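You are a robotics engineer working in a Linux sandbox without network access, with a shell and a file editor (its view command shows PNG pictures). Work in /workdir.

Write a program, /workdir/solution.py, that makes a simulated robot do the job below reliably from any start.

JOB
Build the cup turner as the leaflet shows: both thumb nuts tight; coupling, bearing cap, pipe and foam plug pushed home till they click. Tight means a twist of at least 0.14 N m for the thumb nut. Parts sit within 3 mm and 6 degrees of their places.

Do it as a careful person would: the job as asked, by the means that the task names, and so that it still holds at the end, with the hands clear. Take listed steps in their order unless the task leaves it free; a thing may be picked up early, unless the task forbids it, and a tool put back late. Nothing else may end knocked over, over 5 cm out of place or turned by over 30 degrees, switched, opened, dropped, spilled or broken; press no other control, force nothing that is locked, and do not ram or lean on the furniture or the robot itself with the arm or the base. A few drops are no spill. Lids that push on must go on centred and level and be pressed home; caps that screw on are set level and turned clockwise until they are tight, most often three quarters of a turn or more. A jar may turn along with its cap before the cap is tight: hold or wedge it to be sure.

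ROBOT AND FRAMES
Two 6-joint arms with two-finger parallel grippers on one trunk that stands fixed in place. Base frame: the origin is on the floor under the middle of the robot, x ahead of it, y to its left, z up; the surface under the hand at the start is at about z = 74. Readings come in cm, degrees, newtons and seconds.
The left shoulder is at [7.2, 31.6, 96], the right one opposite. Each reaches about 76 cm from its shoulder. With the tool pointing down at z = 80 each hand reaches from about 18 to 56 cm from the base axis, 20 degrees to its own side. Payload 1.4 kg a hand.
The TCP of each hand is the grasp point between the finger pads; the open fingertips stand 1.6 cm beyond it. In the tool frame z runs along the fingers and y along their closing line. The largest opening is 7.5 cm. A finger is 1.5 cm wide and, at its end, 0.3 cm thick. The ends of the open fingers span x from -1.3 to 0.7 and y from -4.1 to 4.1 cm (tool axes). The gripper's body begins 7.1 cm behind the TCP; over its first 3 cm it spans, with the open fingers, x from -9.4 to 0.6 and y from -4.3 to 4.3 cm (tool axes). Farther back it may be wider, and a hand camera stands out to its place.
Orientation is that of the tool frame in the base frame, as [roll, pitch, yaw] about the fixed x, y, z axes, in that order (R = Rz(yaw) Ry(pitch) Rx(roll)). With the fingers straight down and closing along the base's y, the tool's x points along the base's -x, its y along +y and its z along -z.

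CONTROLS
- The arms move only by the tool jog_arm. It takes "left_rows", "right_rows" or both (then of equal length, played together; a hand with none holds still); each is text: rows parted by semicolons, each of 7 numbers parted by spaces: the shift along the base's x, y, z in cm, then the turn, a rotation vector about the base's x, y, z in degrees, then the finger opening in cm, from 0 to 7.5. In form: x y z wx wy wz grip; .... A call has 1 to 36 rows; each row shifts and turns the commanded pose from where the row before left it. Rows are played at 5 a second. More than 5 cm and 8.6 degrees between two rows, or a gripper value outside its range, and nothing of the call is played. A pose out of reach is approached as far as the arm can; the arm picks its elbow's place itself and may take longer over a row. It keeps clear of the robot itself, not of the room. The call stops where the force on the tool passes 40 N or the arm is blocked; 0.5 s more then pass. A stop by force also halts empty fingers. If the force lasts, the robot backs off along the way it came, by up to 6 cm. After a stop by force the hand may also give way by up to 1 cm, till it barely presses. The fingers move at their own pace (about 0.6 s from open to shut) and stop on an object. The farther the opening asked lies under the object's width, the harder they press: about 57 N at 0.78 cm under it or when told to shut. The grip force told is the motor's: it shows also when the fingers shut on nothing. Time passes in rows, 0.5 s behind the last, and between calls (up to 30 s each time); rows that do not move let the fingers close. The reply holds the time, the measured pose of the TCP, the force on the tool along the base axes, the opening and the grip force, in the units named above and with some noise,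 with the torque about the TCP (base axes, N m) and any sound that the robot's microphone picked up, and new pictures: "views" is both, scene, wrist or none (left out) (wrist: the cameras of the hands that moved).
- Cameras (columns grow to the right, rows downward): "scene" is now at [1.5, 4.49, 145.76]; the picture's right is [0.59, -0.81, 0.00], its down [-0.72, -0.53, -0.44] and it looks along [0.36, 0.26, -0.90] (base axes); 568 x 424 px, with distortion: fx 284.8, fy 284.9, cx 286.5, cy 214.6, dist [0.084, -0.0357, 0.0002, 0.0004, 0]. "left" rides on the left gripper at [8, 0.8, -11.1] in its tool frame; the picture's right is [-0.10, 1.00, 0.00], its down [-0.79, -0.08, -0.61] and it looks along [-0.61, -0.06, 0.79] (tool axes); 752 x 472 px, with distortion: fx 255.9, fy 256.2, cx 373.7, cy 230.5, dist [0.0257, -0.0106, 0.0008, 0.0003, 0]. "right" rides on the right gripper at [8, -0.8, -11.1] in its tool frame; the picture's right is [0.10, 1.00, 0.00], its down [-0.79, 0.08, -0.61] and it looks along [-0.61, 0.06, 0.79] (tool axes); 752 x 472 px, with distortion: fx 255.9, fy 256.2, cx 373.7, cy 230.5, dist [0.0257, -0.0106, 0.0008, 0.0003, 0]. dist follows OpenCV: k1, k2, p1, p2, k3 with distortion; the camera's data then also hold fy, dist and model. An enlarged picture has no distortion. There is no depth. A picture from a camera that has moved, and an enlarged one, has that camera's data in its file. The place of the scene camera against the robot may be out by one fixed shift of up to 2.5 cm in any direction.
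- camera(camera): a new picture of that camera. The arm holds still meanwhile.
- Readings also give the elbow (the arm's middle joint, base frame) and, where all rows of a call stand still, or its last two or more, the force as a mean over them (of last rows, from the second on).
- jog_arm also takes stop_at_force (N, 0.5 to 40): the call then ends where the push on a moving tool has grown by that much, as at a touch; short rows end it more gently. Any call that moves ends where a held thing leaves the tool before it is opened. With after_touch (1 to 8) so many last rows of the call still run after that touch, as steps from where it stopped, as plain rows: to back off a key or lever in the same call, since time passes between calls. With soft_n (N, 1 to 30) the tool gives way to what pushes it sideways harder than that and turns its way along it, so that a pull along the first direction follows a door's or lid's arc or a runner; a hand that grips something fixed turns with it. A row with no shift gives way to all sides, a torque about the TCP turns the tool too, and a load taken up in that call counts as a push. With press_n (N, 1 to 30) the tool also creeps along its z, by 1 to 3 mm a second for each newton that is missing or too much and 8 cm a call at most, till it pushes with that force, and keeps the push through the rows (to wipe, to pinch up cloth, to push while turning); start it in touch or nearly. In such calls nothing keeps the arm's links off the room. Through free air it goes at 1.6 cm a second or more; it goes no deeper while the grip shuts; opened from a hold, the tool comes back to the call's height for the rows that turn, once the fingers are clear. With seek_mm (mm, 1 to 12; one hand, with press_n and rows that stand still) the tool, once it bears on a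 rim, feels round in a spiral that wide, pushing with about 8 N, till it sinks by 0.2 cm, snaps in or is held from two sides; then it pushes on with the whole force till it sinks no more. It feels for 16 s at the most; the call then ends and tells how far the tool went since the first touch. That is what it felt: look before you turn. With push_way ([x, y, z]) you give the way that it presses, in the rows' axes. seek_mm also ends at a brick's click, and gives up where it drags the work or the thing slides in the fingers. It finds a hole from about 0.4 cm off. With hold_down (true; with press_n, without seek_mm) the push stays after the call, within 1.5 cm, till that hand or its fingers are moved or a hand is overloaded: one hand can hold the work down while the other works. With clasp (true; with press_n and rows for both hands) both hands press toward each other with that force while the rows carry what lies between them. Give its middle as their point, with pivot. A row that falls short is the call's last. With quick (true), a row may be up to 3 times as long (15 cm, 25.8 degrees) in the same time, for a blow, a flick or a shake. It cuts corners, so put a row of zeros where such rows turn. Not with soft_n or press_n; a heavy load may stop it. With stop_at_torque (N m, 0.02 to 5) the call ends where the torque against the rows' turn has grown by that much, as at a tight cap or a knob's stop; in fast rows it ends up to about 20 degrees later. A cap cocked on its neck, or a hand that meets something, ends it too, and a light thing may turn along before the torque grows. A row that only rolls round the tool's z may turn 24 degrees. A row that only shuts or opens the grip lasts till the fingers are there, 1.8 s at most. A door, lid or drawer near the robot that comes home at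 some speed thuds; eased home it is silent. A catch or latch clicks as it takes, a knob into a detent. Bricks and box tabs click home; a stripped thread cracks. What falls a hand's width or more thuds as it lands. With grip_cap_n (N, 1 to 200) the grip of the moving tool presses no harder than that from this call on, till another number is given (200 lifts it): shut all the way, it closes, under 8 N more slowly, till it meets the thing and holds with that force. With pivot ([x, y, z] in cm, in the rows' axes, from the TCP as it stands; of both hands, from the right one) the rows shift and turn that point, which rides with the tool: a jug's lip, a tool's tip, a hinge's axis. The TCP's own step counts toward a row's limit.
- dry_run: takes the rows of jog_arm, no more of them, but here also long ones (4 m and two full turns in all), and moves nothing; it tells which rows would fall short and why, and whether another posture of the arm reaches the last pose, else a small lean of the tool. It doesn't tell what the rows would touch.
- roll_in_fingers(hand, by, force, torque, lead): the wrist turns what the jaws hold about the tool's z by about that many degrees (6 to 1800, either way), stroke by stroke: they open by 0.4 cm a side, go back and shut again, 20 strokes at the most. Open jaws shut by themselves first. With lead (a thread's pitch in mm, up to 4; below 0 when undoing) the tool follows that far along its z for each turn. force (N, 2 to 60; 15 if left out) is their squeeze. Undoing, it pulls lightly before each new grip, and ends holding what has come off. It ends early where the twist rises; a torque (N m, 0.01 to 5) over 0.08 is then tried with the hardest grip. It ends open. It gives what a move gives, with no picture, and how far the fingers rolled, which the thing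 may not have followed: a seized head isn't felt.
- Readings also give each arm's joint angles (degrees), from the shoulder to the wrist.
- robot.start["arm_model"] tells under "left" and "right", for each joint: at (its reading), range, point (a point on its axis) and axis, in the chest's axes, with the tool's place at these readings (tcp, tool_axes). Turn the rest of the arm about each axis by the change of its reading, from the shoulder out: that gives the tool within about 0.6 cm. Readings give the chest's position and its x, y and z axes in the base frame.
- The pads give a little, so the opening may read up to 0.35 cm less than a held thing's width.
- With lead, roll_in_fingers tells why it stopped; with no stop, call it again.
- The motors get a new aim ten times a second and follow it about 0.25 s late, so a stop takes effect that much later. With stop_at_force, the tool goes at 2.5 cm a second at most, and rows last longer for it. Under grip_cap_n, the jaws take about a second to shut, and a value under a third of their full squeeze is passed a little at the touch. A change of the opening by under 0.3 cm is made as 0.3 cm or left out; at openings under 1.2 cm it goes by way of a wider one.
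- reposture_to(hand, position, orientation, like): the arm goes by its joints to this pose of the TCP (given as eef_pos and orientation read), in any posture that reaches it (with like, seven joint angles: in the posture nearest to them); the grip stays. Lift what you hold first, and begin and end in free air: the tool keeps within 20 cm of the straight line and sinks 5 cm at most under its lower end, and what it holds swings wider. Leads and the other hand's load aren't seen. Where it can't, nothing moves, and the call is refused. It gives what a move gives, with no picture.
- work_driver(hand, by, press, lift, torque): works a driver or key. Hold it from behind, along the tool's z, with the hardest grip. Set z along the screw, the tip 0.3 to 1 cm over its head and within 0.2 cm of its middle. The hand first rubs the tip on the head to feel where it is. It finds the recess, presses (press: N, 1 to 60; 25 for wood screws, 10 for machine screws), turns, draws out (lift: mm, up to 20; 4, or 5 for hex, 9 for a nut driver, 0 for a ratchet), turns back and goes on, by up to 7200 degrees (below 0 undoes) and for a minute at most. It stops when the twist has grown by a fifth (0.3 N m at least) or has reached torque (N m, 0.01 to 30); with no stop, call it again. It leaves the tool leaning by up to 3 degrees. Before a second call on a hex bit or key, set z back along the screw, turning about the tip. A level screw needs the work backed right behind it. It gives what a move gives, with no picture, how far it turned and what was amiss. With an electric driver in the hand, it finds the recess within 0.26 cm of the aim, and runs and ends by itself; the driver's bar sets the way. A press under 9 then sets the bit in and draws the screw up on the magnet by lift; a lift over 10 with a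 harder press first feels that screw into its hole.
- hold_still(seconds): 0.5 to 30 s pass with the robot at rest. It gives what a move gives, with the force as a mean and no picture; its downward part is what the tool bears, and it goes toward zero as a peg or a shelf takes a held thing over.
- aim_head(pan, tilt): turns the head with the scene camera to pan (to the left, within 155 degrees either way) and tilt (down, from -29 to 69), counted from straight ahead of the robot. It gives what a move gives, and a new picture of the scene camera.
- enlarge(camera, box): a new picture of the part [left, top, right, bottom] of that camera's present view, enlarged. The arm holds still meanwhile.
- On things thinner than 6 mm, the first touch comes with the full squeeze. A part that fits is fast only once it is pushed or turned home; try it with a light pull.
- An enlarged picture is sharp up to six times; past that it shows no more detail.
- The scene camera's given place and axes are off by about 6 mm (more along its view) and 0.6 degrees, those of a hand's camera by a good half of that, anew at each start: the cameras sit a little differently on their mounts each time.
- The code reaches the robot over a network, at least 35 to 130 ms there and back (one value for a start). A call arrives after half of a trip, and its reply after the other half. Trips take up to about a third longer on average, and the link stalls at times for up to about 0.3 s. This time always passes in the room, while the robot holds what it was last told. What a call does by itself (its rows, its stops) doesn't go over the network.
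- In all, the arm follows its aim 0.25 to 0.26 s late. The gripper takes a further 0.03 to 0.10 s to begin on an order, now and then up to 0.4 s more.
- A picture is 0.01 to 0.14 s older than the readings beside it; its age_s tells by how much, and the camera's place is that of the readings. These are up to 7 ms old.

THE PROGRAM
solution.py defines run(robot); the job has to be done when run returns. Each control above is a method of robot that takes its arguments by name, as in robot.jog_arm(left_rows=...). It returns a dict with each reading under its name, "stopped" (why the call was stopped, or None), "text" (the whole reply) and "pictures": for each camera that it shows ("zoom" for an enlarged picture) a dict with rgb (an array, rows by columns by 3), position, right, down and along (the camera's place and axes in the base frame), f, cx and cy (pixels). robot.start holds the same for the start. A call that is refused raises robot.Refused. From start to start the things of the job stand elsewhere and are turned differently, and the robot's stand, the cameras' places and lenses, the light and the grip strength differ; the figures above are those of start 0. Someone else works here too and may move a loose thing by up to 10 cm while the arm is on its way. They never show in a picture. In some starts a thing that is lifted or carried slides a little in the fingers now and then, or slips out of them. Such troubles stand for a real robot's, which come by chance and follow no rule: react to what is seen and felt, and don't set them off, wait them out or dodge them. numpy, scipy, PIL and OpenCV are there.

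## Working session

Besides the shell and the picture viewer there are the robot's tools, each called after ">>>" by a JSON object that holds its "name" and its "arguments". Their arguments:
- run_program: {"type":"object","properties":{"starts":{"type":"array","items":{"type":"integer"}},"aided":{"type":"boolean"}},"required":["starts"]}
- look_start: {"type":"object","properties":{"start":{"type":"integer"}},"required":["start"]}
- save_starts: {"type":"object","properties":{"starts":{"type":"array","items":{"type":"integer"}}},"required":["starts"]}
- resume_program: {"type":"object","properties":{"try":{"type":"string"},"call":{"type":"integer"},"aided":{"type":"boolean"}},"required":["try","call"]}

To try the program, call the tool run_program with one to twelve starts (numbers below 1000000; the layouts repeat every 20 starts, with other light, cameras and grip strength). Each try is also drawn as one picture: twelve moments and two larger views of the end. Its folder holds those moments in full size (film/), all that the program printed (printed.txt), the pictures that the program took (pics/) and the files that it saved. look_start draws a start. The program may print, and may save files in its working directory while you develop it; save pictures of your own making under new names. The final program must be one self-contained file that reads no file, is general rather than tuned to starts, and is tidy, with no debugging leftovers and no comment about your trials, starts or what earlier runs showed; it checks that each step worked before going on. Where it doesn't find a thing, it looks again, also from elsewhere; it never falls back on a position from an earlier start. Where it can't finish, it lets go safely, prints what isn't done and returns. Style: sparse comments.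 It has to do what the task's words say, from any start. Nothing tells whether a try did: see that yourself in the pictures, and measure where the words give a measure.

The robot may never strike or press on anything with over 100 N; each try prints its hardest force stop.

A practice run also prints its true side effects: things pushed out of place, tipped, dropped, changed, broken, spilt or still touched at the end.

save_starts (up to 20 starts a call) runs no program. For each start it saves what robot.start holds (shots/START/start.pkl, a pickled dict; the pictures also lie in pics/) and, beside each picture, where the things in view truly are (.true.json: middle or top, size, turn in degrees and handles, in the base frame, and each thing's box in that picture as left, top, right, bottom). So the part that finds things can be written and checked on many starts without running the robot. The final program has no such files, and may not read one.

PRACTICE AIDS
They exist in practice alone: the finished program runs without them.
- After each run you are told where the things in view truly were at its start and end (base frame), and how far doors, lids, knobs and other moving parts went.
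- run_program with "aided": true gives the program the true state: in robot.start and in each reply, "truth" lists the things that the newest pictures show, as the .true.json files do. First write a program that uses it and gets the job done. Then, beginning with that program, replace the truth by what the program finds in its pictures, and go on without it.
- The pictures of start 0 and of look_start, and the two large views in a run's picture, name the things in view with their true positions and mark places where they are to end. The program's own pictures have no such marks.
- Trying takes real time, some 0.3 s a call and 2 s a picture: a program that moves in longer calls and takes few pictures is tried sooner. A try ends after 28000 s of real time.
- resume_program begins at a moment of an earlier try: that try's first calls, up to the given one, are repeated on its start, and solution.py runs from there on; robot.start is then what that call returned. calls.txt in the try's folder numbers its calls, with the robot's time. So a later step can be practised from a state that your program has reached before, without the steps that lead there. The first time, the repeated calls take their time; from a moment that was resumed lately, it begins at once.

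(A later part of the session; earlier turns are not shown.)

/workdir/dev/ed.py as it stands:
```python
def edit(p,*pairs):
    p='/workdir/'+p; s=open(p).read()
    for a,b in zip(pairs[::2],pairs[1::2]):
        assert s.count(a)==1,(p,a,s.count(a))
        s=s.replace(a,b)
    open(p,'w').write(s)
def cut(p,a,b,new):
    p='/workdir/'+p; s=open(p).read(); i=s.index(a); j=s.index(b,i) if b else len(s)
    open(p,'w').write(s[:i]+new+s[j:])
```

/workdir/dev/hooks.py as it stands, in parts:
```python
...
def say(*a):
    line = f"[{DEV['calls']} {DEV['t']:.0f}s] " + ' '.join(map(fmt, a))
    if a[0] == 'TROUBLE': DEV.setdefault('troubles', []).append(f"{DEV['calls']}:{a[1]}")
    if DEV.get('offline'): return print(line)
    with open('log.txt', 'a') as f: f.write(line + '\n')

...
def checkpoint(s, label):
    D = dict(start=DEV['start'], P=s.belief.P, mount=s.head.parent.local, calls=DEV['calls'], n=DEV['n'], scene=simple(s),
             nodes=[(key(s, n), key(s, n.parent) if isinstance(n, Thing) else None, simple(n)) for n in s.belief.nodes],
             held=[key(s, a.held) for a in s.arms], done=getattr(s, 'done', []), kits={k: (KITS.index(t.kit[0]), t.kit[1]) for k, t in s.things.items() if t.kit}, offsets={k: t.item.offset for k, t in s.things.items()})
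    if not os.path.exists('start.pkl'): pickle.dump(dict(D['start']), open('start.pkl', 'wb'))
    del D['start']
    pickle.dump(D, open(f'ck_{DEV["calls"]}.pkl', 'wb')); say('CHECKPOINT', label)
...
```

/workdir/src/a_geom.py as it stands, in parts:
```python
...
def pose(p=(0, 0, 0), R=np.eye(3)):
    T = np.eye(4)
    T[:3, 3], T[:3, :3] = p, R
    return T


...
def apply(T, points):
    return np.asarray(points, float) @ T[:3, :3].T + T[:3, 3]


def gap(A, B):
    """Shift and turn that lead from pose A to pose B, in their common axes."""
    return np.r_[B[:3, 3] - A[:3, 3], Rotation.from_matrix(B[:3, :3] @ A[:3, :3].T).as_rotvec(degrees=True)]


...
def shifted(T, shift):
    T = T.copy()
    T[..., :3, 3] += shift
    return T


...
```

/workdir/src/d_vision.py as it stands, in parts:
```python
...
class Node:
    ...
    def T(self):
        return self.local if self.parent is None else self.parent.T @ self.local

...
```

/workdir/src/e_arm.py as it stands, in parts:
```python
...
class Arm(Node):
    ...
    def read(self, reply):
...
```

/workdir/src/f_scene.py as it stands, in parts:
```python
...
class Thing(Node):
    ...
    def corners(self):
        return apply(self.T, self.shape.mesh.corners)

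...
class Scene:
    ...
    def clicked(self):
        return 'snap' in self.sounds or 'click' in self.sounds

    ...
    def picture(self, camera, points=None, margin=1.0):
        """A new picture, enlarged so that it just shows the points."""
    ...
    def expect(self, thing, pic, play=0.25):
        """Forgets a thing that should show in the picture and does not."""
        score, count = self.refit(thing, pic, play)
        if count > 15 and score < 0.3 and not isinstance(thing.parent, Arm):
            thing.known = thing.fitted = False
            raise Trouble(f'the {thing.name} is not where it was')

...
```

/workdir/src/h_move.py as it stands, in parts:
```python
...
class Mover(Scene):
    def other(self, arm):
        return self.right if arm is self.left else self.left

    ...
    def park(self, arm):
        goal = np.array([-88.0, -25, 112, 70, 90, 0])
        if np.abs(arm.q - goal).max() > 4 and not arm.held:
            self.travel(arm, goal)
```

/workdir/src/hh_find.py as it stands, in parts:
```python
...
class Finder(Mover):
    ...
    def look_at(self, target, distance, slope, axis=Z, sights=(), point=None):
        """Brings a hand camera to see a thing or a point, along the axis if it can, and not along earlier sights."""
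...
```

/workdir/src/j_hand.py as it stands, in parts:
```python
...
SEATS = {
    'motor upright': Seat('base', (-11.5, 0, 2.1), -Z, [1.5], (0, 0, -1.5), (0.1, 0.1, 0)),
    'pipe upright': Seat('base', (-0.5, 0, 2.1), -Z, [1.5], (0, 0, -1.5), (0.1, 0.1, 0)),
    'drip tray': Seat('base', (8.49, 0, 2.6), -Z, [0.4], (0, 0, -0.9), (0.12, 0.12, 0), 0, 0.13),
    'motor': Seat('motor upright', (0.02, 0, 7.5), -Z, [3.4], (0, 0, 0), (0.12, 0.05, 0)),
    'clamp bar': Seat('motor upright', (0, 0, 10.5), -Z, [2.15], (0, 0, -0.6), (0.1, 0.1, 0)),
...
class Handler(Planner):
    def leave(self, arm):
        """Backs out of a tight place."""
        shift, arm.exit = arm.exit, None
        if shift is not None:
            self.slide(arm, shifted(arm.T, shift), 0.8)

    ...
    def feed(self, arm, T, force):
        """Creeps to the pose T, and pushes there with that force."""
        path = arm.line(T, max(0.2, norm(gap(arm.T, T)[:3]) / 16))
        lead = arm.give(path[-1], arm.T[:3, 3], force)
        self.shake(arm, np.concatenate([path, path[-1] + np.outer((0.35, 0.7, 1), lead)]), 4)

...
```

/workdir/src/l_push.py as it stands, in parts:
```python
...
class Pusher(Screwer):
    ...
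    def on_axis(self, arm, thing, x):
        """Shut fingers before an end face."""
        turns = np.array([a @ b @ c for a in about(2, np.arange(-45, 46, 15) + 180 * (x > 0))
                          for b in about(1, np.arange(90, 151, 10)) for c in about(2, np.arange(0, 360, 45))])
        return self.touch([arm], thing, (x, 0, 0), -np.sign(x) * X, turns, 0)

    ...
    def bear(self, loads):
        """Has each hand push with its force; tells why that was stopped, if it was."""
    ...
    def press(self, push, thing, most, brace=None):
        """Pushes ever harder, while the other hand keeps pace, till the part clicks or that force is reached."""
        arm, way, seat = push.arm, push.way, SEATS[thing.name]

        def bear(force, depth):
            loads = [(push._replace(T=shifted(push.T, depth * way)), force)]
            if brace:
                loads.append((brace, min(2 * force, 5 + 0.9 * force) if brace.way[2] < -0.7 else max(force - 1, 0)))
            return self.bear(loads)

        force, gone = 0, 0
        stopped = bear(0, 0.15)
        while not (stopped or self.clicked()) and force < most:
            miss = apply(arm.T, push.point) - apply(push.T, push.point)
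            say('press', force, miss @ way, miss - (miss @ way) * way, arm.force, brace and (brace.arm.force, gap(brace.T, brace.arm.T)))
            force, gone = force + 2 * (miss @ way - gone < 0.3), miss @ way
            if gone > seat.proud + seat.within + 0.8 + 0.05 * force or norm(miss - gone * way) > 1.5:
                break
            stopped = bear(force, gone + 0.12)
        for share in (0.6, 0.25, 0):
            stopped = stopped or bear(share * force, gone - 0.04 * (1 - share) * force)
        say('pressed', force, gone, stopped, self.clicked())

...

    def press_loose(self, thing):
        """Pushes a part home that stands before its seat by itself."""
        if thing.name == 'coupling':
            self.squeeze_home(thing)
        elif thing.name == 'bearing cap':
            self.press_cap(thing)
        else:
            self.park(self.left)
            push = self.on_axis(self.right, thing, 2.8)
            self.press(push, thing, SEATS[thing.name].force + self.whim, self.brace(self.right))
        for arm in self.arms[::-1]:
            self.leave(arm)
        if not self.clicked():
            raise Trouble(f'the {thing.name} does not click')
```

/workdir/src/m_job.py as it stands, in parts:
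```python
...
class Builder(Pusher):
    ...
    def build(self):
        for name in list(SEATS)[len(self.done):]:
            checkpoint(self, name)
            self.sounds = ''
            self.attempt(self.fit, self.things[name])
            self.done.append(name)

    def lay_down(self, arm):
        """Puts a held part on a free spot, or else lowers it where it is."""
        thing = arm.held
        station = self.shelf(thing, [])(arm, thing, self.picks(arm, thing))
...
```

```bash
cd /workdir; cat src/f_scene.py | sed -n 1,224p
```

```text
# ---------------------------------------------------------------- the scene, and looking at it

class Thing(Node):
    def __init__(self, name, shape):
        super().__init__()
        self.name, self.shape, self.item = name, shape, Item(shape.mesh, self)
        self.known = self.doubtful = self.fitted = False
        self.kit, self.twins = None, shape.twins

    def corners(self):
        return apply(self.T, self.shape.mesh.corners)

    def middle(self):
        return apply(self.T, self.shape.mesh.middle)

    def placed(self):
        return self.known and (not isinstance(self.parent, Thing) or self.parent.placed())

    def play(self, lost=False):
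        """How far it may have given way since it was last seen."""
        if isinstance(self.parent, Arm):
            return np.array([0.3, 0.03, 0.3, 1, 6, 1])
        if self.fitted:
            return np.array([0.08, 0.03, 0.05, 0.3, 2.5, 0.3]) if 'upright' in self.name else spread(0.1, 1.5)
        if 'board' in self.name:
            return np.array([1, 1, 0, 0, 0, 2]) * lost
        return np.array([0.3, 0.3, 0.03, 0.3, 0.3, 12 / self.shape.mesh.radius])


class Scene:
    def __init__(self, robot):
        self.robot, self.belief, self.sounds = robot, Belief(), ''
        self.left, self.right = self.arms = [Arm(robot, side, self.belief) for side in ('left', 'right')]
        self.table = Node(local=pose((35, 20, 74)))
        self.belief.reset(self.table, (0, 0, 0.3, 0.05, 0.05, 0))
        trunk = Node()
        self.belief.reset(trunk, spread(1.2, 0))
        self.head = Node(Node(trunk, camera_pose(robot.start['pictures']['scene'])))
        self.belief.reset(self.head, spread((0.6, 0.6, 0.9), 0.6))
        self.cameras = {'scene': self.head, 'left': self.left.camera, 'right': self.right.camera}
        self.lenses = {name: Picture(robot.start['pictures'][name], node) for name, node in self.cameras.items()}
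        for lens in self.lenses.values():
            lens.balance()
        self.things = {name: Thing(name, shape) for name, shape in make_shapes().items()}
        for thing in self.things.values():
            self.belief.reset(thing, np.zeros(6))
        self.plate = Item(Mesh(box((-10, 16.5), (-43, 43.3), (84, 86))), Node())
        self.limbs = [Mesh(lathe([(0, -3), (r, -3), (r, norm(np.subtract(b, a)) + 3), (0, norm(np.subtract(b, a)) + 3)],
                                 pose(a, between(Z, np.subtract(b, a))), 8)) for _, a, b, r in self.left.links]

    def call(self, name, **arguments):
        try:
            reply = getattr(self.robot, name)(**arguments)
        except self.robot.Refused as refusal:
            raise Trouble(f'the robot refused a call ({refusal})')
        self.sounds += reply.get('heard') or ''
        if 'left_eef_pos' in reply:
            for arm in self.arms:
                arm.read(reply)
        return reply

    def clicked(self):
        return 'snap' in self.sounds or 'click' in self.sounds

    def known(self):
        return [thing for thing in self.things.values() if thing.placed()]

    def supports(self):
        return [thing for thing in self.known() if thing.shape.top]

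    def boards(self):
        return [thing for thing in self.supports() if thing.name != 'base']

    def span(self):
        """How far the place of work reaches to the right and to the left."""
        ys = [board.T[1, 3] for board in self.boards()]
        if len(ys) < 2:
            ys = [self.robot.start[arm.side + '_eef_pos'][1] for arm in self.arms]
        return min(ys) - 24, max(ys) + 27

    def front(self):
        """An x from which on there is sure to be table."""
        return max([board.corners()[:, 0].min() for board in self.boards()], default=18)

    def put(self, thing, parent, T, sigma):
        """Sets the belief about a thing anew; sigma is in the parent's axes."""
        thing.parent, thing.local, thing.known = parent, inv(parent.T) @ T, True
        self.belief.reset(thing, sigma)

    def attach(self, thing, parent, keep, sigma):
        """Lets a thing ride with another node; keep tells which of its six unknowns carry over."""
        T = thing.T
        J = np.kron(np.eye(2), parent.T[:3, :3].T) @ self.belief.slopes(thing, parent, T[:3, 3])
        self.belief.recast(thing, np.diag(keep) @ J)
        self.belief.loosen(thing, sigma)
        thing.parent, thing.local = parent, inv(parent.T) @ T

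    def deposit(self, thing, support, T, sigma, teller):
        """Lays a thing on a support, at a place that shares the errors of the node that tells it."""
        self.put(thing, teller, T, np.zeros(6))
        self.attach(thing, support, (1, 1, 0, 0, 0, 1), sigma)

    def arm_items(self, arm):
        frames = arm.frames(arm.true(arm.q))
        limbs = [Item(mesh, Node(local=frames[link[0]])) for mesh, link in zip(self.limbs, arm.links)]
        return arm.finger_items() + [Item(arm.body, arm)] + limbs

    def items(self):
        """All that may be seen or hide something."""
        return [thing.item for thing in self.known()] + [self.plate] + self.arm_items(self.left) + self.arm_items(self.right)

    def aim_head(self, point):
        way = point - self.head.T[:3, 3]
        tilt = np.clip(angle(way, Z) - 90, -29, 69)
        data = self.call('aim_head', pan=round(heading(point), 1), tilt=round(tilt, 1))['pictures']['scene']
        self.head.parent.local = camera_pose(data)
        self.belief.loosen(self.head, spread(0.02, 0.04))
        return Picture(data, self.head)

    def picture(self, camera, points=None, margin=1.0):
        """A new picture, enlarged so that it just shows the points."""
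        lens = self.lenses[camera]
        if points is not None:
            pixels = np.clip(lens.project(points), 0, lens.size)
            border = margin * lens.f[0] / norm(np.mean(points, 0) - lens.node.T[:3, 3])
            half = max(((np.ptp(pixels, axis=0) / 2 + border) / lens.size).max(), 1 / 12) * lens.size
            if half[0] < 0.42 * lens.size[0]:
                middle = np.clip((pixels.min(0) + pixels.max(0)) / 2, half, lens.size - half)
                box_ = [int(round(v)) for v in (*(middle - half), *(middle + half))]
                return Picture(self.call('enlarge', camera=camera, box=box_)['pictures']['zoom'], lens.node)
        return Picture(self.call('camera', camera=camera)['pictures'][camera], lens.node)

    def close_look(self, camera, point, radius):
        return self.register(self.picture(camera, point + radius * CUBE, 0))

    def in_view(self, camera, point, radius, share=0.6):
        """Whether the camera has a fair sight of what lies around the point."""
        lens = self.lenses[camera]
        local = apply(inv(lens.node.T), point + 0.6 * radius * CUBE * (1, 1, 0.5))
        if local[:, 2].min() < 3 or not lens.inside(lens.pixels(local)).all():
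            return False
        return hidden(lens.node.T, self.items(), local - radius * unit(local)).mean() < share

    def register(self, pic):
        """Corrects the belief by a picture; what is not where it should be is sought again farther off."""
        before = self.belief.state()
        best = self.match(pic)
        for lost in (False, True):
            seen = {n: found for n, found in best.items() if isinstance(n, Thing) and found[1] >= 25}
            poor = [n for n, (score, _) in seen.items() if score < 0.32]
            lying = {n: count for n, (_, count) in seen.items() if not isinstance(n.parent, Arm)}
            if not poor or lost and sum(lying.get(n, 0) for n in poor) <= 0.4 * sum(lying.values()):
                break
            after, loose = self.belief.state(), set()
            for node in poor + [pic.node.parent]:
                while isinstance(node, (Thing, Arm)):
                    loose.add(node)
                    node = node.parent
            self.belief.restore(before)
            for node in loose:
                self.belief.loosen(node, node.play(lost))
            found = self.match(pic)
            gains = {n: found.get(n, (0,))[0] - score for n, (score, _) in seen.items()}
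            if max(gains[n] for n in poor) > 0.12 and sum(gains.values()) > 0.1 + 0.3 * lost:
                say('      again', lost, [nm(n) for n in poor])
                best = found
            else:
                self.belief.restore(after)
        return best

    def refit(self, thing, pic, play=0.25):
        """Corrects the belief by a picture, with ever more play for one thing; tells its agreement and its points."""
        before, best, was = self.belief.state(), None, thing.local
        for share in (play, 1.3, 4):
            self.belief.restore(before)
            self.belief.loosen(thing, share * thing.play())
            score, count = (self.match if best else self.register)(pic).get(thing, (0, 0))
            slide = norm((thing.local @ inv(was))[:3, 3]) * isinstance(thing.parent, Arm)
            if not best or score > best[0] + 0.1 + 0.05 * slide ** 2 and count > 0.6 * best[1]:
                best = score, count, self.belief.state()
            say('      refit', share, score, count, slide)
            if best[0] > 0.5 or best[1] == 0:
                break
        self.belief.restore(best[2])
        return best[:2]

    def expect(self, thing, pic, play=0.25):
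        """Forgets a thing that should show in the picture and does not."""
        score, count = self.refit(thing, pic, play)
        if count > 15 and score < 0.3 and not isinstance(thing.parent, Arm):
            thing.known = thing.fitted = False
            raise Trouble(f'the {thing.name} is not where it was')

    def match(self, pic):
        """Fits what is known to a picture, the surest first; tells how well each node's edges agree."""
        belief, others, scores = self.belief, self.items(), {}
        todo = [i for i in others if isinstance(i.node, Thing)]
        if pic.node is not self.head and pic.node.parent.opening > 0.8:
            todo += [i for i in others if i.node is pic.node.parent and i.mesh is not i.node.body]
        while todo:
            tracks = [t for t in (Track(pic, item, others) for item in todo) if t.count >= 10]
            if not tracks:
                break
            blurs = np.array([belief.blur(t) for t in tracks])
            limit = 5 if blurs.min() < 5 else 1.7 * blurs.min()
            batch, todo = ([t for t, b in zip(tracks, blurs) if (b <= limit) == near] for near in (True, False))
            items, todo, before = [t.item for t in batch], [t.item for t in todo], belief.state()
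            reach = np.clip(2.5 * blurs[blurs <= limit].max(), 3, 12)
            trials = []
            for step in [None] if limit == 5 else belief.leads(pic, batch, int(min(12 + 3 * limit, 120))):
                fitted = belief.fit(pic, items, others, reach, step)
                trials.append((agreement(fitted)[0], step, fitted, {i.node: agreement(fitted, i.node) for i in items},
                               belief.state()))
                belief.restore(before)
            overall, step, fitted, found, after = max(trials, key=lambda trial: trial[0])
            good = [i for i in items if found[i.node][0] > (0.5 if overall < 0.4 else 0.3 if step is None else 0.38)]
            if len(good) == len(items):
                belief.restore(after)
            elif good:
                belief.fit(pic, good, others, reach, step)
            scores.update(found)
        return scores
```

```bash
cd /workdir; sed -n '/^class Finder/,$p' src/hh_find.py
```

```text
class Finder(Mover):
    def top_of(self, support):
        return support.T[2, 3] + (0 if support is self.table else support.shape.top)

    def under(self, thing, point, margin):
        """What a thing at that point may lie on."""
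        depths = {s: (s.shape.mesh.corners.max(0) - np.abs(apply(inv(s.T), point)))[:2].min()
                  for s in self.supports() if thing.name in SEATS}
        found = [support for support, depth in depths.items() if depth > -margin]
        return found + ([self.table] if max(depths.values(), default=-9) < margin else [])

    def free_pixels(self, thing, pic):
        """The pixels that nothing else accounts for."""
        free = np.ones(pic.rgb.shape[:2], np.float32)
        for item in self.items():
            hull = outline(pic, item)
            if item.node is not thing and hull is not None:
                if thing.name not in SEATS or item.node not in self.supports():
                    cv2.fillConvexPoly(free, hull, 0)
                    cv2.polylines(free, [hull], True, 0, 3)
                elif thing.shape.colour == 'grey':
                    for x, y in Track(pic, item, [], 2).pixels.round().astype(int).tolist():
                        cv2.circle(free, (x, y), 4, 0, -1)
        return free

    def anchors(self, thing, pic, near=None):
        """Points where the thing may be, the likeliest first."""
        size, level = thing.shape.blob, self.table.T[2, 3] + thing.shape.level
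        step = max(1, int(size / 2))
        plan = PLAN[::step, ::step]
        local = apply(inv(pic.node.T), np.dstack([plan, np.full(plan.shape[:2], level)]))
        pixels = pic.pixels(local).astype(np.float32)
        pixels[norm(local[..., :2], axis=2) > 1.8 * local[..., 2]] = -9
        free, colour, base = self.free_pixels(thing, pic), paint(pic, thing.shape.colour), self.things['base']
        hull = outline(pic, base.item) if base.known and thing is not base else None
        if hull is not None and thing.shape.colour in ('wood', 'brown', 'gold'):
            colour *= cv2.fillConvexPoly(np.ones_like(colour), hull, 0.3)
        free, colour = (cv2.remap(m, pixels, None, cv2.INTER_LINEAR) for m in (free, colour * free))
        sigma = 4 * size / step
        narrow, wide = (cv2.GaussianBlur(colour, (0, 0), s) / np.maximum(cv2.GaussianBlur(free, (0, 0), s), 0.6)
                        for s in (0.5 * sigma, 1.5 * sigma))
        blob = (narrow - wide) * (3 if thing.shape.colour == 'grey' else 1)
        tops = (blob >= cv2.dilate(blob, np.ones((2 * int(sigma) + 1,) * 2, np.uint8))) & (blob > 0.08)
        tops &= self.in_bounds(thing, plan)
        if near is not None:
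            blob *= 0.3 + 0.7 * np.exp(-(norm(plan - near[:2], axis=2) / 16) ** 2)
        return [np.r_[plan[tops][k], level] for k in np.argsort(-blob[tops])[:4] if blob[tops][k] > 0.3 * blob[tops].max()]

    def in_bounds(self, thing, points):
        low, high = self.span() if thing.name in SEATS else (-50, 85)
        front = self.front() - 6 if thing.name in SEATS else 12
        return (points[..., 1] > low) & (points[..., 1] < high) & (points[..., 0] > front) & (points[..., 0] < 78)

    def guesses(self, thing, pic, point, lies):
        """Poses near a point at which the thing's edges and colour show, the best few."""
        shape = thing.shape
        scale = pic.f[0] / apply(inv(pic.node.T), point)[2]
        shrink = max(1.0, shape.mesh.radius * scale / 26)
        maps, reach = pic.edge_maps(shrink), int((0.7 * shape.blob + 0.5) * scale / shrink) + 2
        colour, free = (cv2.resize(m, maps[0].shape[::-1], interpolation=cv2.INTER_AREA)
                        for m in (paint(pic, shape.colour), self.free_pixels(thing, pic)))
        maps, floors = [m * (0.3 + 0.7 * free) for m in maps], [s.item for s in self.supports() if shape.sunk]
        pixel, found, kept = pic.project(point), [], []
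        for support in self.under(thing, pic.on_level(pixel, self.table.T[2, 3] + 2.5), 2.5):
            top = self.top_of(support)
            for lie in lies:
                mark = apply(lie, shape.painted.mean(0))
                T = shifted(lie, pic.on_level(pixel, top + mark[2]) - mark)
                track = Track(pic, Item(shape.mesh, Node(local=T)), floors, 4 * shrink)
                if track.count < 8:
                    continue
                scores = shift_scores(maps, (track.pixels + 0.5) / shrink - 0.5, track.layers(), reach)
                if shape.colour != 'grey':
                    corners = (pic.project(apply(T, shape.painted)) + 0.5) / shrink - 0.5
                    scores += 0.3 * contrast_scores(colour, free, corners, reach)
                score, shift = peak(scores)
                T = shifted(lie, pic.on_level(pixel + shift * shrink, top + mark[2]) - mark)
                if support in self.under(thing, T[:3, 3], 0.8):
                    found.append((score, support, T))
        found.sort(key=lambda f: -f[0])
        for score, support, T in found:
            if len(kept) < 7 and score > 0.6 * found[0][0] and not any(
                    s is support and norm((U - T)[:3, 3]) < 0.4 * shape.blob and shape.apart(T, U) < 25 for s, U in kept):
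                kept.append((support, T))
        return kept

    def trials(self, thing, pic, guesses, teller=None):
        """Fits the thing to the picture from each guess, and lists the outcomes by merit; the belief stays as it is."""
        shape, belief, loose = thing.shape, self.belief, 0.3 + 0.05 * thing.shape.mesh.radius
        colour, free = paint(pic, shape.colour), self.free_pixels(thing, pic)
        before, was, finds = belief.state(), (thing.parent, thing.known), []
        for support, T in guesses:
            aslant = shape.slant(T) > 7
            sigma = (loose, loose, 0.5, 12, 12, 8) if aslant else (loose, loose, 0.08, 1, 1, 5)
            self.deposit(thing, support, T, sigma, teller or pic.node)
            reach = np.clip(0.12 * shape.mesh.radius * pic.f[0] / norm((T - pic.node.T)[:3, 3]), 5, 14)
            odds, count = agreement(belief.fit(pic, [thing.item], self.items(), reach))
            if aslant:
                sight = thing.T[:3, 3] - pic.node.T[:3, 3]
                T = shifted(thing.T, sight * (self.top_of(support) - thing.corners()[:, 2].min()) / sight[2])
                belief.restore(before)
                self.deposit(thing, support, T, (loose, loose, 0.15, 7, 7, 7), pic.node)
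                odds, count = agreement(belief.fit(pic, [thing.item], self.items(), reach))
            whole = Track(pic, thing.item, [s.item for s in self.supports() if shape.sunk], clip=False).count
            if count > max(14, 0.4 * whole):
                contrast = contrast_scores(colour, free, pic.project(apply(thing.T, shape.painted)), 0)[0, 0]
                odds -= 0.07 * aslant
                likeness = odds + (0.3 if shape.colour in ('grey', 'print') else 0.5 * contrast)
                finds.append(Find((odds - 0.3) * count, likeness, support, thing.T, belief.state()))
            belief.restore(before)
        thing.parent, thing.known = was
        return sorted(finds, key=lambda f: -f.merit)

    def adopt(self, thing, find):
        thing.parent, thing.known = find.support, True
        self.belief.restore(find.state)

    def zoom(self, camera, thing, point):
        return self.picture(camera, point + (1.1 * thing.shape.mesh.radius + 1) * CUBE * (1, 1, 0.3))

    def recognise(self, thing, camera, point):
        """Takes the thing to be where the camera shows it near the point, if it does."""
        shape, pic = thing.shape, self.zoom(camera, thing, point)
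        enough = 0.72 if thing.name in SEATS and shape.colour != 'grey' else 0.85
        finds = self.trials(thing, pic, self.guesses(thing, pic, point, shape.lies))
        if thing.name in SEATS and 0 < enough - max((f.likeness for f in finds), default=0) < 0.15:
            finds = self.trials(thing, pic, self.guesses(thing, pic, point, shape.leans))
        say('   ', thing.name, point[:2], [(f.merit, f.likeness) for f in finds[:3]])
        best = next((f for f in finds if f.likeness > enough), None)
        if best:
            self.adopt(thing, best)
            thing.doubtful = thing.name in SEATS or shape.colour == 'dark' and best.likeness < 1.1
        return best

    def find_in_holder(self, thing, camera, wide):
        kit, boards = HOLDERS[thing.name], self.boards()
        frames = [(board, board.kit[1]) for board in boards if board.kit and board.kit[0] is kit]
        frames = frames or [(board, flip) for board in boards if not board.kit for flip in HALF_TURN]
        for board, flip in frames:
            T, middle = board.T @ flip @ pose(kit[thing.name]), thing.shape.mesh.middle
            if thing.known or not self.in_view(camera, apply(T, middle), thing.shape.mesh.radius, 0.8):
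                continue
            if board.kit or any(f.likeness > 0.6 for f in self.trials(thing, wide, [(board, T)], board)):
                turned = T @ pose(middle) @ HALF_TURN[1] @ pose(-middle)
                finds = self.trials(thing, self.zoom(camera, thing, T[:3, 3]), [(board, T), (board, turned)], board)
                say('   ', thing.name, 'holder', T[:2, 3], [(f.merit, f.likeness) for f in finds[:3]])
                best = max(finds, key=lambda f: f.likeness + 0.08 * f.T[:3, 0] @ T[:3, 0], default=None)
                if best and best.likeness > (0.76 if board.kit else 0.85):
                    self.adopt(thing, best)
                    board.kit, board.doubtful = (kit, flip), False

    def scan(self, camera, things, near=None, anywhere=True, spurned=()):
        """Seeks the things in the camera's present view."""
        wide = self.picture(camera)
        self.register(wide)
        for thing in things:
            if thing.name in HOLDERS and not thing.known:
                self.find_in_holder(thing, camera, wide)
            if not thing.known and (anywhere or thing.name not in HOLDERS):
                for point in self.anchors(thing, wide, near):
                    fresh = all(shape is not thing.shape or norm((point - p)[:2]) > 2 for shape, p in spurned)
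                    if fresh and self.recognise(thing, camera, point):
                        break

    def look_at(self, target, distance, slope, axis=Z, sights=(), point=None):
        """Brings a hand camera to see a thing or a point, along the axis if it can, and not along earlier sights."""
        point = target.middle() if point is None else point
        turns = (about(2, np.arange(-180, 180, 20))[:, None] @ about(1, 180 - np.arange(-15, 46, 15))).reshape(-1, 4, 4)
        options = []
        for arm, far, off in itertools.product(self.arms, (1, 1.25, 1.6), (22, 33, 43)):
            ray = far * distance * (rot(-off * Y) @ Z)
            poses = shifted(turns, point - turns[:, :3, :3] @ (arm.camera.local[:3, 3] + ray))
            sight, ease, q = unit(turns[:, :3, :3] @ ray), arm.ease(poses), arm.readings_for(poses)
            cost = ((angle(sight, -Z) - slope) / 12) ** 2 + 6 * far + 12 / np.maximum(ease, 1)
            cost += norm(q - arm.q, axis=1) / 150 - 4 * np.abs(unit(sight * (1, 1, 0)) @ axis)
            for earlier in sights:
                cost += 6 * np.maximum(1 - angle(sight, earlier) / 60, 0)
            options += [(cost[k], arm, q[k], sight[k]) for k in np.flatnonzero(ease > 4) if not arm.held]
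        rooms = {arm: self.room(arm, (self.other(arm),) * (not self.other(arm).held)) for arm in self.arms}
        screens = [thing.item for thing in self.known() if thing is not target] + [self.plate]
        screens += [item for arm in self.arms if arm.held for item in self.arm_items(arm)]
        for _, arm, q, sight in sorted(options, key=lambda option: option[0]):
            eye = arm.forward(arm.true(q)) @ arm.camera.local
            covered = hidden(eye, screens, apply(inv(eye), point + 0.8 * (CUBE + Z))).mean() > 0.3
            if not covered and self.clearance(arm, rooms[arm], q, arm.hand_balls(WIDEST)) > 2.3:
                self.park(self.other(arm))
                self.travel(arm, q, WIDEST)
                return arm.side, sight
        raise Trouble('no camera can get a view')

    def rivals(self, thing, pic, point, earlier):
        """The ways in which the thing may lie, each with its merit over all pictures so far."""
        shape, rivals = thing.shape, []
        for merit, find in earlier:
            lie = pose((0, 0, find.T[2, 3] - self.top_of(find.support)), find.T[:3, :3])
            rivals += [(merit + f.merit, f) for f in self.trials(thing, pic, self.guesses(thing, pic, point, [lie]))[:1]]
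        if not earlier:
            lies = [shape.lies, shape.leans] if thing.name in SEATS else [shape.lies]
            for find in self.trials(thing, pic, [g for ways in lies for g in self.guesses(thing, pic, point, ways)]):
                if find.likeness > 0.65 and all(shape.apart(find.T, f.T) > 12 for _, f in rivals):
                    rivals.append((find.merit, find))
        return sorted(rivals, key=lambda rival: -rival[0])[:4]

    def inspect(self, thing):
        """Settles from close by how a loose thing lies; forgets it if it is not there."""
        shape, point = thing.shape, apply(thing.T, thing.shape.painted.mean(0))
        axis = thing.T[:3, 0 if thing.name in HOLDERS else 2] * (1, 1, 0)
        sights, rivals, best = [], [], None
        thing.doubtful = False
        while len(sights) < 2:
            thing.known = True
            camera, sight = self.look_at(thing, 21 + shape.mesh.radius, 45, axis, sights)
            sights.append(sight)
            thing.known = False
            wide = self.picture(camera)
            self.register(wide)
            near = [p for p in self.anchors(thing, wide, point) if norm(np.cross(p - point, sight)) < 2.5]
            aim = near[0] if near and shape.colour != 'grey' else point
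            pic = self.zoom(camera, thing, aim)
            spy('inspect', self, thing, pic, aim)
            rivals = self.rivals(thing, pic, aim, rivals)
            say('    inspect', thing.name, sight, [(m, f.likeness, nm(f.support), int(angle(f.T[:3, 2], Z)), int(shape.slant(f.T))) for m, f in rivals])
            if rivals:
                merit, best = rivals[0]
                if best.likeness > 0.9 and all(m < 0.7 * merit for m, _ in rivals[1:]):
                    break
        if rivals and best.likeness > 0.76:
            self.adopt(thing, best)

    def outlooks(self, near):
        """Brings one camera after another to a new view of the work, and names it."""
        sights = {}
        for _ in range(3):
            low, high = self.span()
            middle = np.array([38, (low + high - 3) / 2, 76])
            spots = [board.T[:3, 3] for board in self.boards()] if len(self.boards()) > 1 else []
            spots += [middle + (dx, dy, 0) for dx in (-8, 10) for dy in (30, -30, 0)]
            for k, spot in enumerate([near] * (near is not None) + [None] + spots):
                if spot is None:
                    for arm in self.arms:
                        self.park(arm)
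                    self.aim_head(middle)
                    yield 'scene'
                    continue
                try:
                    camera, sight = self.look_at(None, 36, 22 + 12 * len(sights.setdefault(k, [])), Z, sights[k], spot)
                except Trouble:
                    continue
                sights[k].append(sight)
                yield camera

    def confirm(self, thing):
        """Whether a thing that was found from afar is really there."""
        if thing.known and thing.doubtful:
            try:
                self.inspect(thing)
            except Trouble:
                thing.known = True
        return thing.known

    def search(self, things, near=None, views=15):
        """Looks from one place after another till the things are found."""
        spurned = []
        for count, camera in enumerate(itertools.islice(self.outlooks(near), views)):
            say('outlook', count, camera, [nm(t) for t in things if not t.known])
            self.scan(camera, things, near, near is not None or count > 3, spurned)
            for thing in things:
                if thing.known and not self.confirm(thing) and count % 5 < 4:
                    spurned.append((thing.shape, thing.T[:3, 3]))
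            if all(thing.known for thing in things):
                break

    def survey(self):
        """Finds the base, the boards and what stands on them, and takes note of the small parts that lie about."""
        things = list(self.things.values())
        self.scan('scene', things[:1])
        self.search([thing for thing in things if thing.name in HOLDERS or thing.name not in SEATS])
        for camera in itertools.islice(self.outlooks(None), 3):
            self.scan(camera, things)
            if all(thing.known for thing in things):
                break
```

```bash
cd /workdir; export OMP_NUM_THREADS=1 OPENBLAS_NUM_THREADS=1
python - <<'E'
exec(open('/workdir/dev/ed.py').read())
edit('src/l_push.py',
'''        force, gone = 0, 0
        stopped = bear(0, 0.15)
        while not (stopped or self.clicked()) and force < most:''',
'''        force, gone, stops = 0, 0, 0
        stopped = bear(0, 0.15)
        while not self.clicked() and force < most and stops < 4:''',
'''            stopped = bear(force, gone + 0.12)
''','''            stopped = bear(force, gone + 0.12)
            if stopped:
                force, stops = 0.4 * force, stops + 1
''',
'''    def press_loose(self, thing):''',
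'''    def straighten(self):
        """Sets the motor upright straight, as the pushes along the pipe may leave it leaning in its slot."""
        upright = self.things['motor upright']
        for _ in range(4):
            camera, _ = self.look_at(upright, 27, 55, upright.T[:3, 1])
            for points in (None, upright.corners()):
                self.expect(upright, self.picture(camera, points, 4), 1)
            lean = (apply(upright.local, 7.5 * Z) - SEATS[upright.name].at)[0]
            say('lean', lean, gap(pose(SEATS[upright.name].at), upright.local), gap(pose(SEATS['pipe upright'].at), self.things['pipe upright'].local))
            if abs(lean) < 0.13:
                return
            arm, name, x = (self.left, 'motor', -1.7) if lean < 0 else (self.right, 'foam plug', 2.8)
            self.park(self.other(arm))
            push = self.on_axis(arm, self.things[name], x)
            self.feed(arm, shifted(push.T, abs(lean) * push.way), push.way)
            self.leave(arm)

    def press_loose(self, thing):''')
edit('src/m_job.py','''            self.done.append(name)
''','''            self.done.append(name)
        checkpoint(self, 'built')
        with contextlib.suppress(Trouble):
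            self.straighten()
''')
E
grep -n "stands" src/*.py; sed -n 1,192p src/c_parts.py
```

```text
src/c_parts.py:34:        self.stands = [T for T in rests if abs(apply(T, mesh.corners)[:, 2].min()) < 0.2]
src/hh_find.py:326:        """Finds the base, the boards and what stands on them, and takes note of the small parts that lie about."""
src/i_plan.py:6:    """Where an arm may grip a thing that stands at one of the places, and that comes or leaves by the shift way."""
src/j_hand.py:114:        places = np.reshape([shifted(yaw @ shape.stands[0], spot) for spot in spots for yaw in yaws], (-1, 4, 4))
src/k_nut.py:54:        """Runs a nut that stands on its stud down, and tightens it."""
src/l_push.py:159:            say('cap stands', self.short(cap))
src/l_push.py:182:        """Pushes a part home that stands before its seat by itself."""


# ---------------------------------------------------------------- the parts, each with x along the pipe and z up

LEVEL = pose(R=[[0, 0, 1], [1, 0, 0], [0, 1, 0]])
HALF_TURN = about(2, [0, 180])
EITHER_SIDE = [a @ b for a in about(1, [0, 180]) for b in HALF_TURN]
ANY_ROLL = about(0, np.arange(0, 360, 15))
Grip = namedtuple('Grip', 'T width cost opening', defaults=[0, None])


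def grips(point, closing, width, depths=(0.5,), cost=0.0):
    """Tool poses all round a closing line; depths tell how far beyond the TCP that line lies."""
    start = pose(point, between(Y, closing))
    return [Grip(start @ T @ flip @ pose((0, 0, -depth)), width, cost + 0.6 * k)
            for T in about(1, np.arange(0, 360, 15)) for flip in HALF_TURN for k, depth in enumerate(depths)]


def rest(up, height):
    return pose((0, 0, height), between(up, Z))


class Shape:
    """twins: turns that change nothing. rests: the ways it can lie. top: the height at which others may lie on it."""

    def __init__(self, mesh, blocks, rests, holds=(), twins=(SAME,), colour='grey', painted=None, top=0):
        self.mesh, self.blocks, self.rests, self.colour, self.top = mesh, blocks, rests, colour, top
        self.grips, self.twins = list(holds), np.array(twins)
        self.balls = balls(mesh.surface(max(1.0, mesh.radius / 4)), 0.0)
        self.painted = mesh.corners if painted is None else painted
        self.blob = np.sqrt(np.prod(np.sort(np.ptp(self.painted, axis=0))[1:])) / 2
        self.level = apply(rests[0], self.painted.mean(0))[2] + 1.5 * (not top)
        self.sunk = apply(rests[0], mesh.corners)[:, 2].min() < -1
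        self.stands = [T for T in rests if abs(apply(T, mesh.corners)[:, 2].min()) < 0.2]
        self.lies = self.distinct([yaw @ T for T in rests for yaw in about(2, np.arange(0, 360, 10))], 8)

    def apart(self, A, B):
        """The least angle between the poses A and B, of which there may be many."""
        traces = np.einsum('...ij,kij->...k', np.asarray(B)[..., :3, :3], (A @ self.twins)[:, :3, :3])
        return np.arccos(min((traces.max() - 1) / 2, 1)) / RAD

    def slant(self, T):
        """How far a pose leans from the nearest way to lie."""
        return angle((T @ self.twins)[:, None, 2, :3], np.array(self.rests)[:, 2, :3]).min()

    def distinct(self, poses, degrees):
        kept = poses[:1]
        for T in poses[1:]:
            if self.apart(T, [U for U in kept if abs(U[2, 3] - T[2, 3]) < 0.3] or [T @ turn(99 * (X + Y + Z))]) > degrees:
                kept.append(T)
        return kept

    def leans(self):
        """Ways to lie aslant, as on the edge of a board."""
        slants = [turn(a * axis) for axis in (X, Y) for a in (-18, 18, -40, 40)[:2 + 2 * (self.mesh.radius < 2)]]
        poses = [yaw @ slant @ T for T in self.rests[:3] for slant in slants for yaw in about(2, np.arange(0, 360, 15))]
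        return [pose((0, 0, -apply(pose(R=T[:3, :3]), self.mesh.corners)[:, 2].min()), T[:3, :3])
                for T in self.distinct([pose(R=T[:3, :3]) for T in poses], 12)]


def upright(thickness, top, radius, mouth, stud, stud_top):
    half = [(2.3, -1.5), (2.5, -1.3), (2.5, 0), (5, 0), (5, top - 0.4), (4.6, top), (radius + mouth, top),
            (radius, top - mouth)]
    arc = [(radius * np.cos(a), 7.5 - radius * np.sin(a)) for a in np.linspace(0, np.pi, 13)]
    xs, pin = (-thickness / 2, thickness / 2), [(0, top - 0.3), (0.3, top - 0.3), (0.3, stud_top - 0.08),
                                                (0.22, stud_top), (0, stud_top)]
    mesh = Mesh(prism(half + arc + [(-y, z) for y, z in half[::-1]], *xs, LEVEL),
                *[lathe(pin, pose((0, y, 0)), 16) for y in (-stud, stud)])
    blocks = [block(xs, (-2.5, 2.5), (-1.5, 0)), block(xs, (-5, 5), (0, 7.5 - radius))]
    for s in (-1, 1):
        blocks += [block(xs, (s * radius, s * 5), (0, top)), rod(0.3, top, stud_top, pose((0, s * stud, 0)))]
    prong = (radius + 5) / 2
    holds = grips((0, prong - 0.3, 6.5), X, thickness) + grips((0, prong, 7.5), X, thickness, cost=0.5)
    holds += grips((0, 0, 4.6), X, thickness, cost=-0.5) + grips((0, prong, 8.2), Y, 5 - radius, (0.7,), 3)
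    return Shape(mesh, blocks, [SAME, rest(X, thickness / 2), rest(Y, 5)], holds, HALF_TURN, 'wood')


def beam(width, length, height, holes, twins, colour):
    size = [(-v / 2, v / 2) for v in (width, length, height)]
    rings = [(np.array([0, y, s * height / 2]), s * Z, 0.355) for y in (-holes, holes) for s in (1, -1)]
    holds = grips((0, 0, 0), X, width, (1.1, 1.4)) + grips((0, 0, 0), Z, height, (1.1, 1.4), 1)
    for axis, size_across in ((X, width), (Z, height)):
        holds += grips((0, 0.27 * length, 0), axis, size_across, (1.1, 1.4), 2.5)
    rests = [rest(Z, height / 2), rest(X, width / 2)]
    return Shape(Mesh(box(*size), rings=rings), [block(*size)], rests, holds, twins, colour)


def make_base():
    hollows = [((-12.45, -10.55), (-2.55, 2.55), 1.7), ((-1.15, 0.15), (-2.55, 2.55), 1.7),
               ((2.89, 14.09), (-2.92, 2.92), 0.4)]
    blocks = [block((-15, 15), (s * 2.9, s * 6), (0, 2.1)) for s in (-1, 1)]
    for x0, x1, top in ((-15, -12.45, 2.1), (-12.45, -10.55, 0.4), (-10.55, 2.89, 2.1), (2.89, 15, 1.7)):
        blocks.append(block((x0, x1), (-3, 3), (0, top)))
    return Shape(Mesh(plate((-15, 15), (-6, 6), (0.3, 2.1), hollows)), blocks, [SAME], colour='wood', top=2.1)


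def make_motor():
    body = [(0, -1.2), (2.7, -1.2), (2.7, -1.03), (2.46, -1.03), (2.46, 1.16), (0, 1.16)]
    shaft = [(0, 1), (0.35, 1), (0.35, 2.7), (0.25, 2.8), (0, 2.8)]
    ears = [((0.99, 1.16), ys, (-0.58, 0.58)) for ys in ((2.42, 3.3), (-3.3, -2.42))]
    mesh = Mesh(lathe(body, LEVEL), lathe(shaft, LEVEL, 20), *[box(*ear) for ear in ears])
    blocks = [rod(2.46, -1.2, 1.16, LEVEL), rod(2.7, -1.2, -1.03, LEVEL), rod(0.35, 1, 2.8, LEVEL)]
    holds = grips((-0.02, 0, 1.5), X, 2.36, (0.6, 0.9)) + grips((-0.2, 0, 0), Z, 5.4, (0.8,), 3)
    rests = [pose((0, 0, 3.2)), rest(X, 1.2)] + [pose((0, 0, 2.55), rot(6 * Y) @ rot(roll * X)) for roll in (0, -45, 45)]
    return Shape(mesh, blocks + [block(*ear) for ear in ears], rests, holds, about(0, [0, 180]))


def make_nut():
    profile = [(0, -0.65), (0.75, -0.65), (0.75, -0.2), (1.12, -0.2), (1.12, 0.59), (1.06, 0.65), (0, 0.65)]
    mesh = Mesh(lathe(profile), rings=[(0.65 * Z, Z, 0.34), (-0.65 * Z, -Z, 0.43)])
    holds = grips((0, 0, 0.22), Y, 2.2, (0.85, 1.1, 1.28)) + grips((0, 0, 0), Z, 1.3, (1.0,), 2)[:2]
    return Shape(mesh, [rod(1.1, -0.2, 0.65), rod(0.75, -0.65, 0)], [rest(Z, 0.65), rest(-Z, 0.65), rest(X, 1.1)],
                 holds, about(2, np.arange(0, 360, 15)), 'gold')


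def make_coupling():
    profile = [(0, -0.6), (0.37, -0.6), (0.37, -1.65), (0.52, -1.8), (1.25, -1.8), (1.35, -1.7), (1.35, 1.8),
               (1.25, 1.8), (1.1, 1.65), (1.1, 0), (0, 0)]
    return Shape(Mesh(lathe(profile, LEVEL)), [rod(1.35, -1.8, 1.8, LEVEL)],
                 [rest(Z, 1.35), rest(X, 1.8), rest(-X, 1.8)], grips((0.3, 0, 0), Y, 2.7, (0.8, 1.05)), ANY_ROLL)


def make_bush():
    half = [(1.14, -0.76), (1.29, -0.91), (1.8, -0.91), (1.8, -0.66), (1.45, -0.66)]
    profile = half + [(r, -z) for r, z in half[::-1]] + half[:1]
    holds = grips((0, 0, 0.9), X, 1.82) + grips((0, 0, 0), Y, 3.6, (0.9,), 3)
    return Shape(Mesh(lathe(profile, LEVEL)), [rod(1.8, -0.91, 0.91, LEVEL)], [rest(Z, 1.8), rest(X, 0.91)], holds,
                 [a @ b for a in ANY_ROLL for b in HALF_TURN])


def make_pipe():
    profile = [(0.8, -10), (0.97, -10), (1.07, -9.9), (1.07, 9.9), (0.97, 10), (0.8, 10), (0.8, -10)]
    band = [(1.02, 2.7), (1.075, 2.7), (1.075, 5.7), (1.02, 5.7)]
    holds = grips((1, 0, 0), Y, 2.14, (0.7, 1.0)) + grips((4, 0, 0), Y, 2.14, (0.7, 1.0), 1.5)
    return Shape(Mesh(lathe(profile, LEVEL, 28), lathe(band, LEVEL, 28)), [rod(1.07, -10, 10, LEVEL)],
                 [rest(Z, 1.07)], holds, ANY_ROLL, 'blue', Mesh(lathe(band, LEVEL, 12)).corners)


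def make_foam():
    profile = [(0, 1.2), (1.09, 1.2), (1.09, -2.6), (1.29, -2.8), (2.7, -2.8), (2.9, -2.6), (2.9, 1.6), (2.4, 2.8),
               (0, 2.8)]
    holds = [Grip(pose((0, 0, 2.9), rot(90 * Z) @ rot(180 * Y)) @ flip, 5.6, 0) for flip in HALF_TURN]
    return Shape(Mesh(lathe(profile, LEVEL)), [rod(2.9, -2.8, 2.8, LEVEL)], [rest(Z, 2.9), rest(X, 2.8), rest(-X, 2.8)],
                 holds, ANY_ROLL, 'green')


def make_tray():
    size = (-5.5, 5.5), (-2.8, 2.8), (-0.9, 0.9)
    holds = grips((0, 0, 0.2), Y, 5.6, (0.9, 1.2)) + grips((3, 0, 0.2), Y, 5.6, (0.9, 1.2), 1.5)
    holds += grips((0, 1.8, 0), Z, 1.8, cost=4) + grips((5.35, 0, 0.45), X, 0.3, (0.95,), 4)
    holds += grips((0, 2.65, 0.45), Y, 0.3, (0.95,), 2.5) + grips((2.5, 2.65, 0.45), Y, 0.3, (0.95,), 3.5)
    holds += grips((-2.5, 2.65, 0.45), Y, 0.3, (0.95,), 3.5)
    blocks = [block(*size[:2], (-0.9, -0.55))]
    for s in (-1, 1):
        blocks += [block((s * 5.2, s * 5.5), *size[1:]), block(size[0], (s * 2.5, s * 2.8), size[2])]
    return Shape(Mesh(plate(*size, [((-5.2, 5.2), (-2.5, 2.5), 1.45)])), blocks,
                 [rest(Z, 0.9), rest(-Z, 0.9), rest(Y, 2.8)], holds, HALF_TURN, 'pink')


def make_board():
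    size = (-12, 12), (-14, 14), (0, 1.8)
    return Shape(Mesh(box(*size)), [block(*size)], [SAME], twins=HALF_TURN, colour='dark', top=1.8)


def make_leaflet():
    lean = turn(-29 * X)
    sheet = Mesh([apply(lean, face) for face in box((-21, 21), (0, 0.05), (1.1, 30.8))])
    shape = Shape(sheet, carried([block((-22, 22), (-0.5, 12), (0, 31.5))], lean), [SAME], colour='print')
    shape.lies = list(about(2, np.arange(-130, -49, 5)))
    return shape


# Where the holders of the two parts boards keep a part, and the room that their rails take up
KITS = [{'pipe upright': (-1, 6, 1.8), 'motor upright': (-8, 6, 1.8), 'motor': (6.33, 6, 5)},
        {'pipe': (0, 9.5, 2.87), 'foam plug': (-6.7, 1.5, 4.7), 'coupling': (1.5, 1.5, 3.15), 'bush': (8.5, 1.5, 3.6)}]
HOLDERS = {name: kit for kit in KITS for name in kit}
RAILS = {'motor': [block((5.5, 7.2), (4.1, 7.9), (1.8, 3))], 'foam plug': [block((-9, -4.4), (-0.6, 3.6), (1.8, 2.25))],
         'pipe': [block((x - 1, x + 1), (7.3, 11.7), (1.8, 2.25)) for x in (-7, 7)],
         'coupling': [block((0.3, 2.7), (-1.2, 4.2), (1.8, 2.25))], 'bush': [block((7.3, 9.7), (-1.5, 4.5), (1.8, 2.25))]}


def make_shapes():
    board, nut = make_board(), make_nut()
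    return {
        'base': make_base(), 'leaflet': make_leaflet(), 'first board': board, 'second board': board,
        'pipe upright': upright(1.2, 9.0, 1.5, 0.1, 3.0, 10.0),
        'motor upright': upright(1.8, 9.85, 2.53, 0.2, 3.7, 12.05),
        'motor': make_motor(), 'pipe': make_pipe(), 'foam plug': make_foam(), 'coupling': make_coupling(),
        'bush': make_bush(), 'drip tray': make_tray(), 'bearing cap': beam(1.2, 8, 1.4, 3.0, EITHER_SIDE, 'red'),
        'clamp bar': beam(1.8, 10, 1.2, 3.7, HALF_TURN, 'brown'), 'first nut': nut, 'second nut': nut,
    }
```

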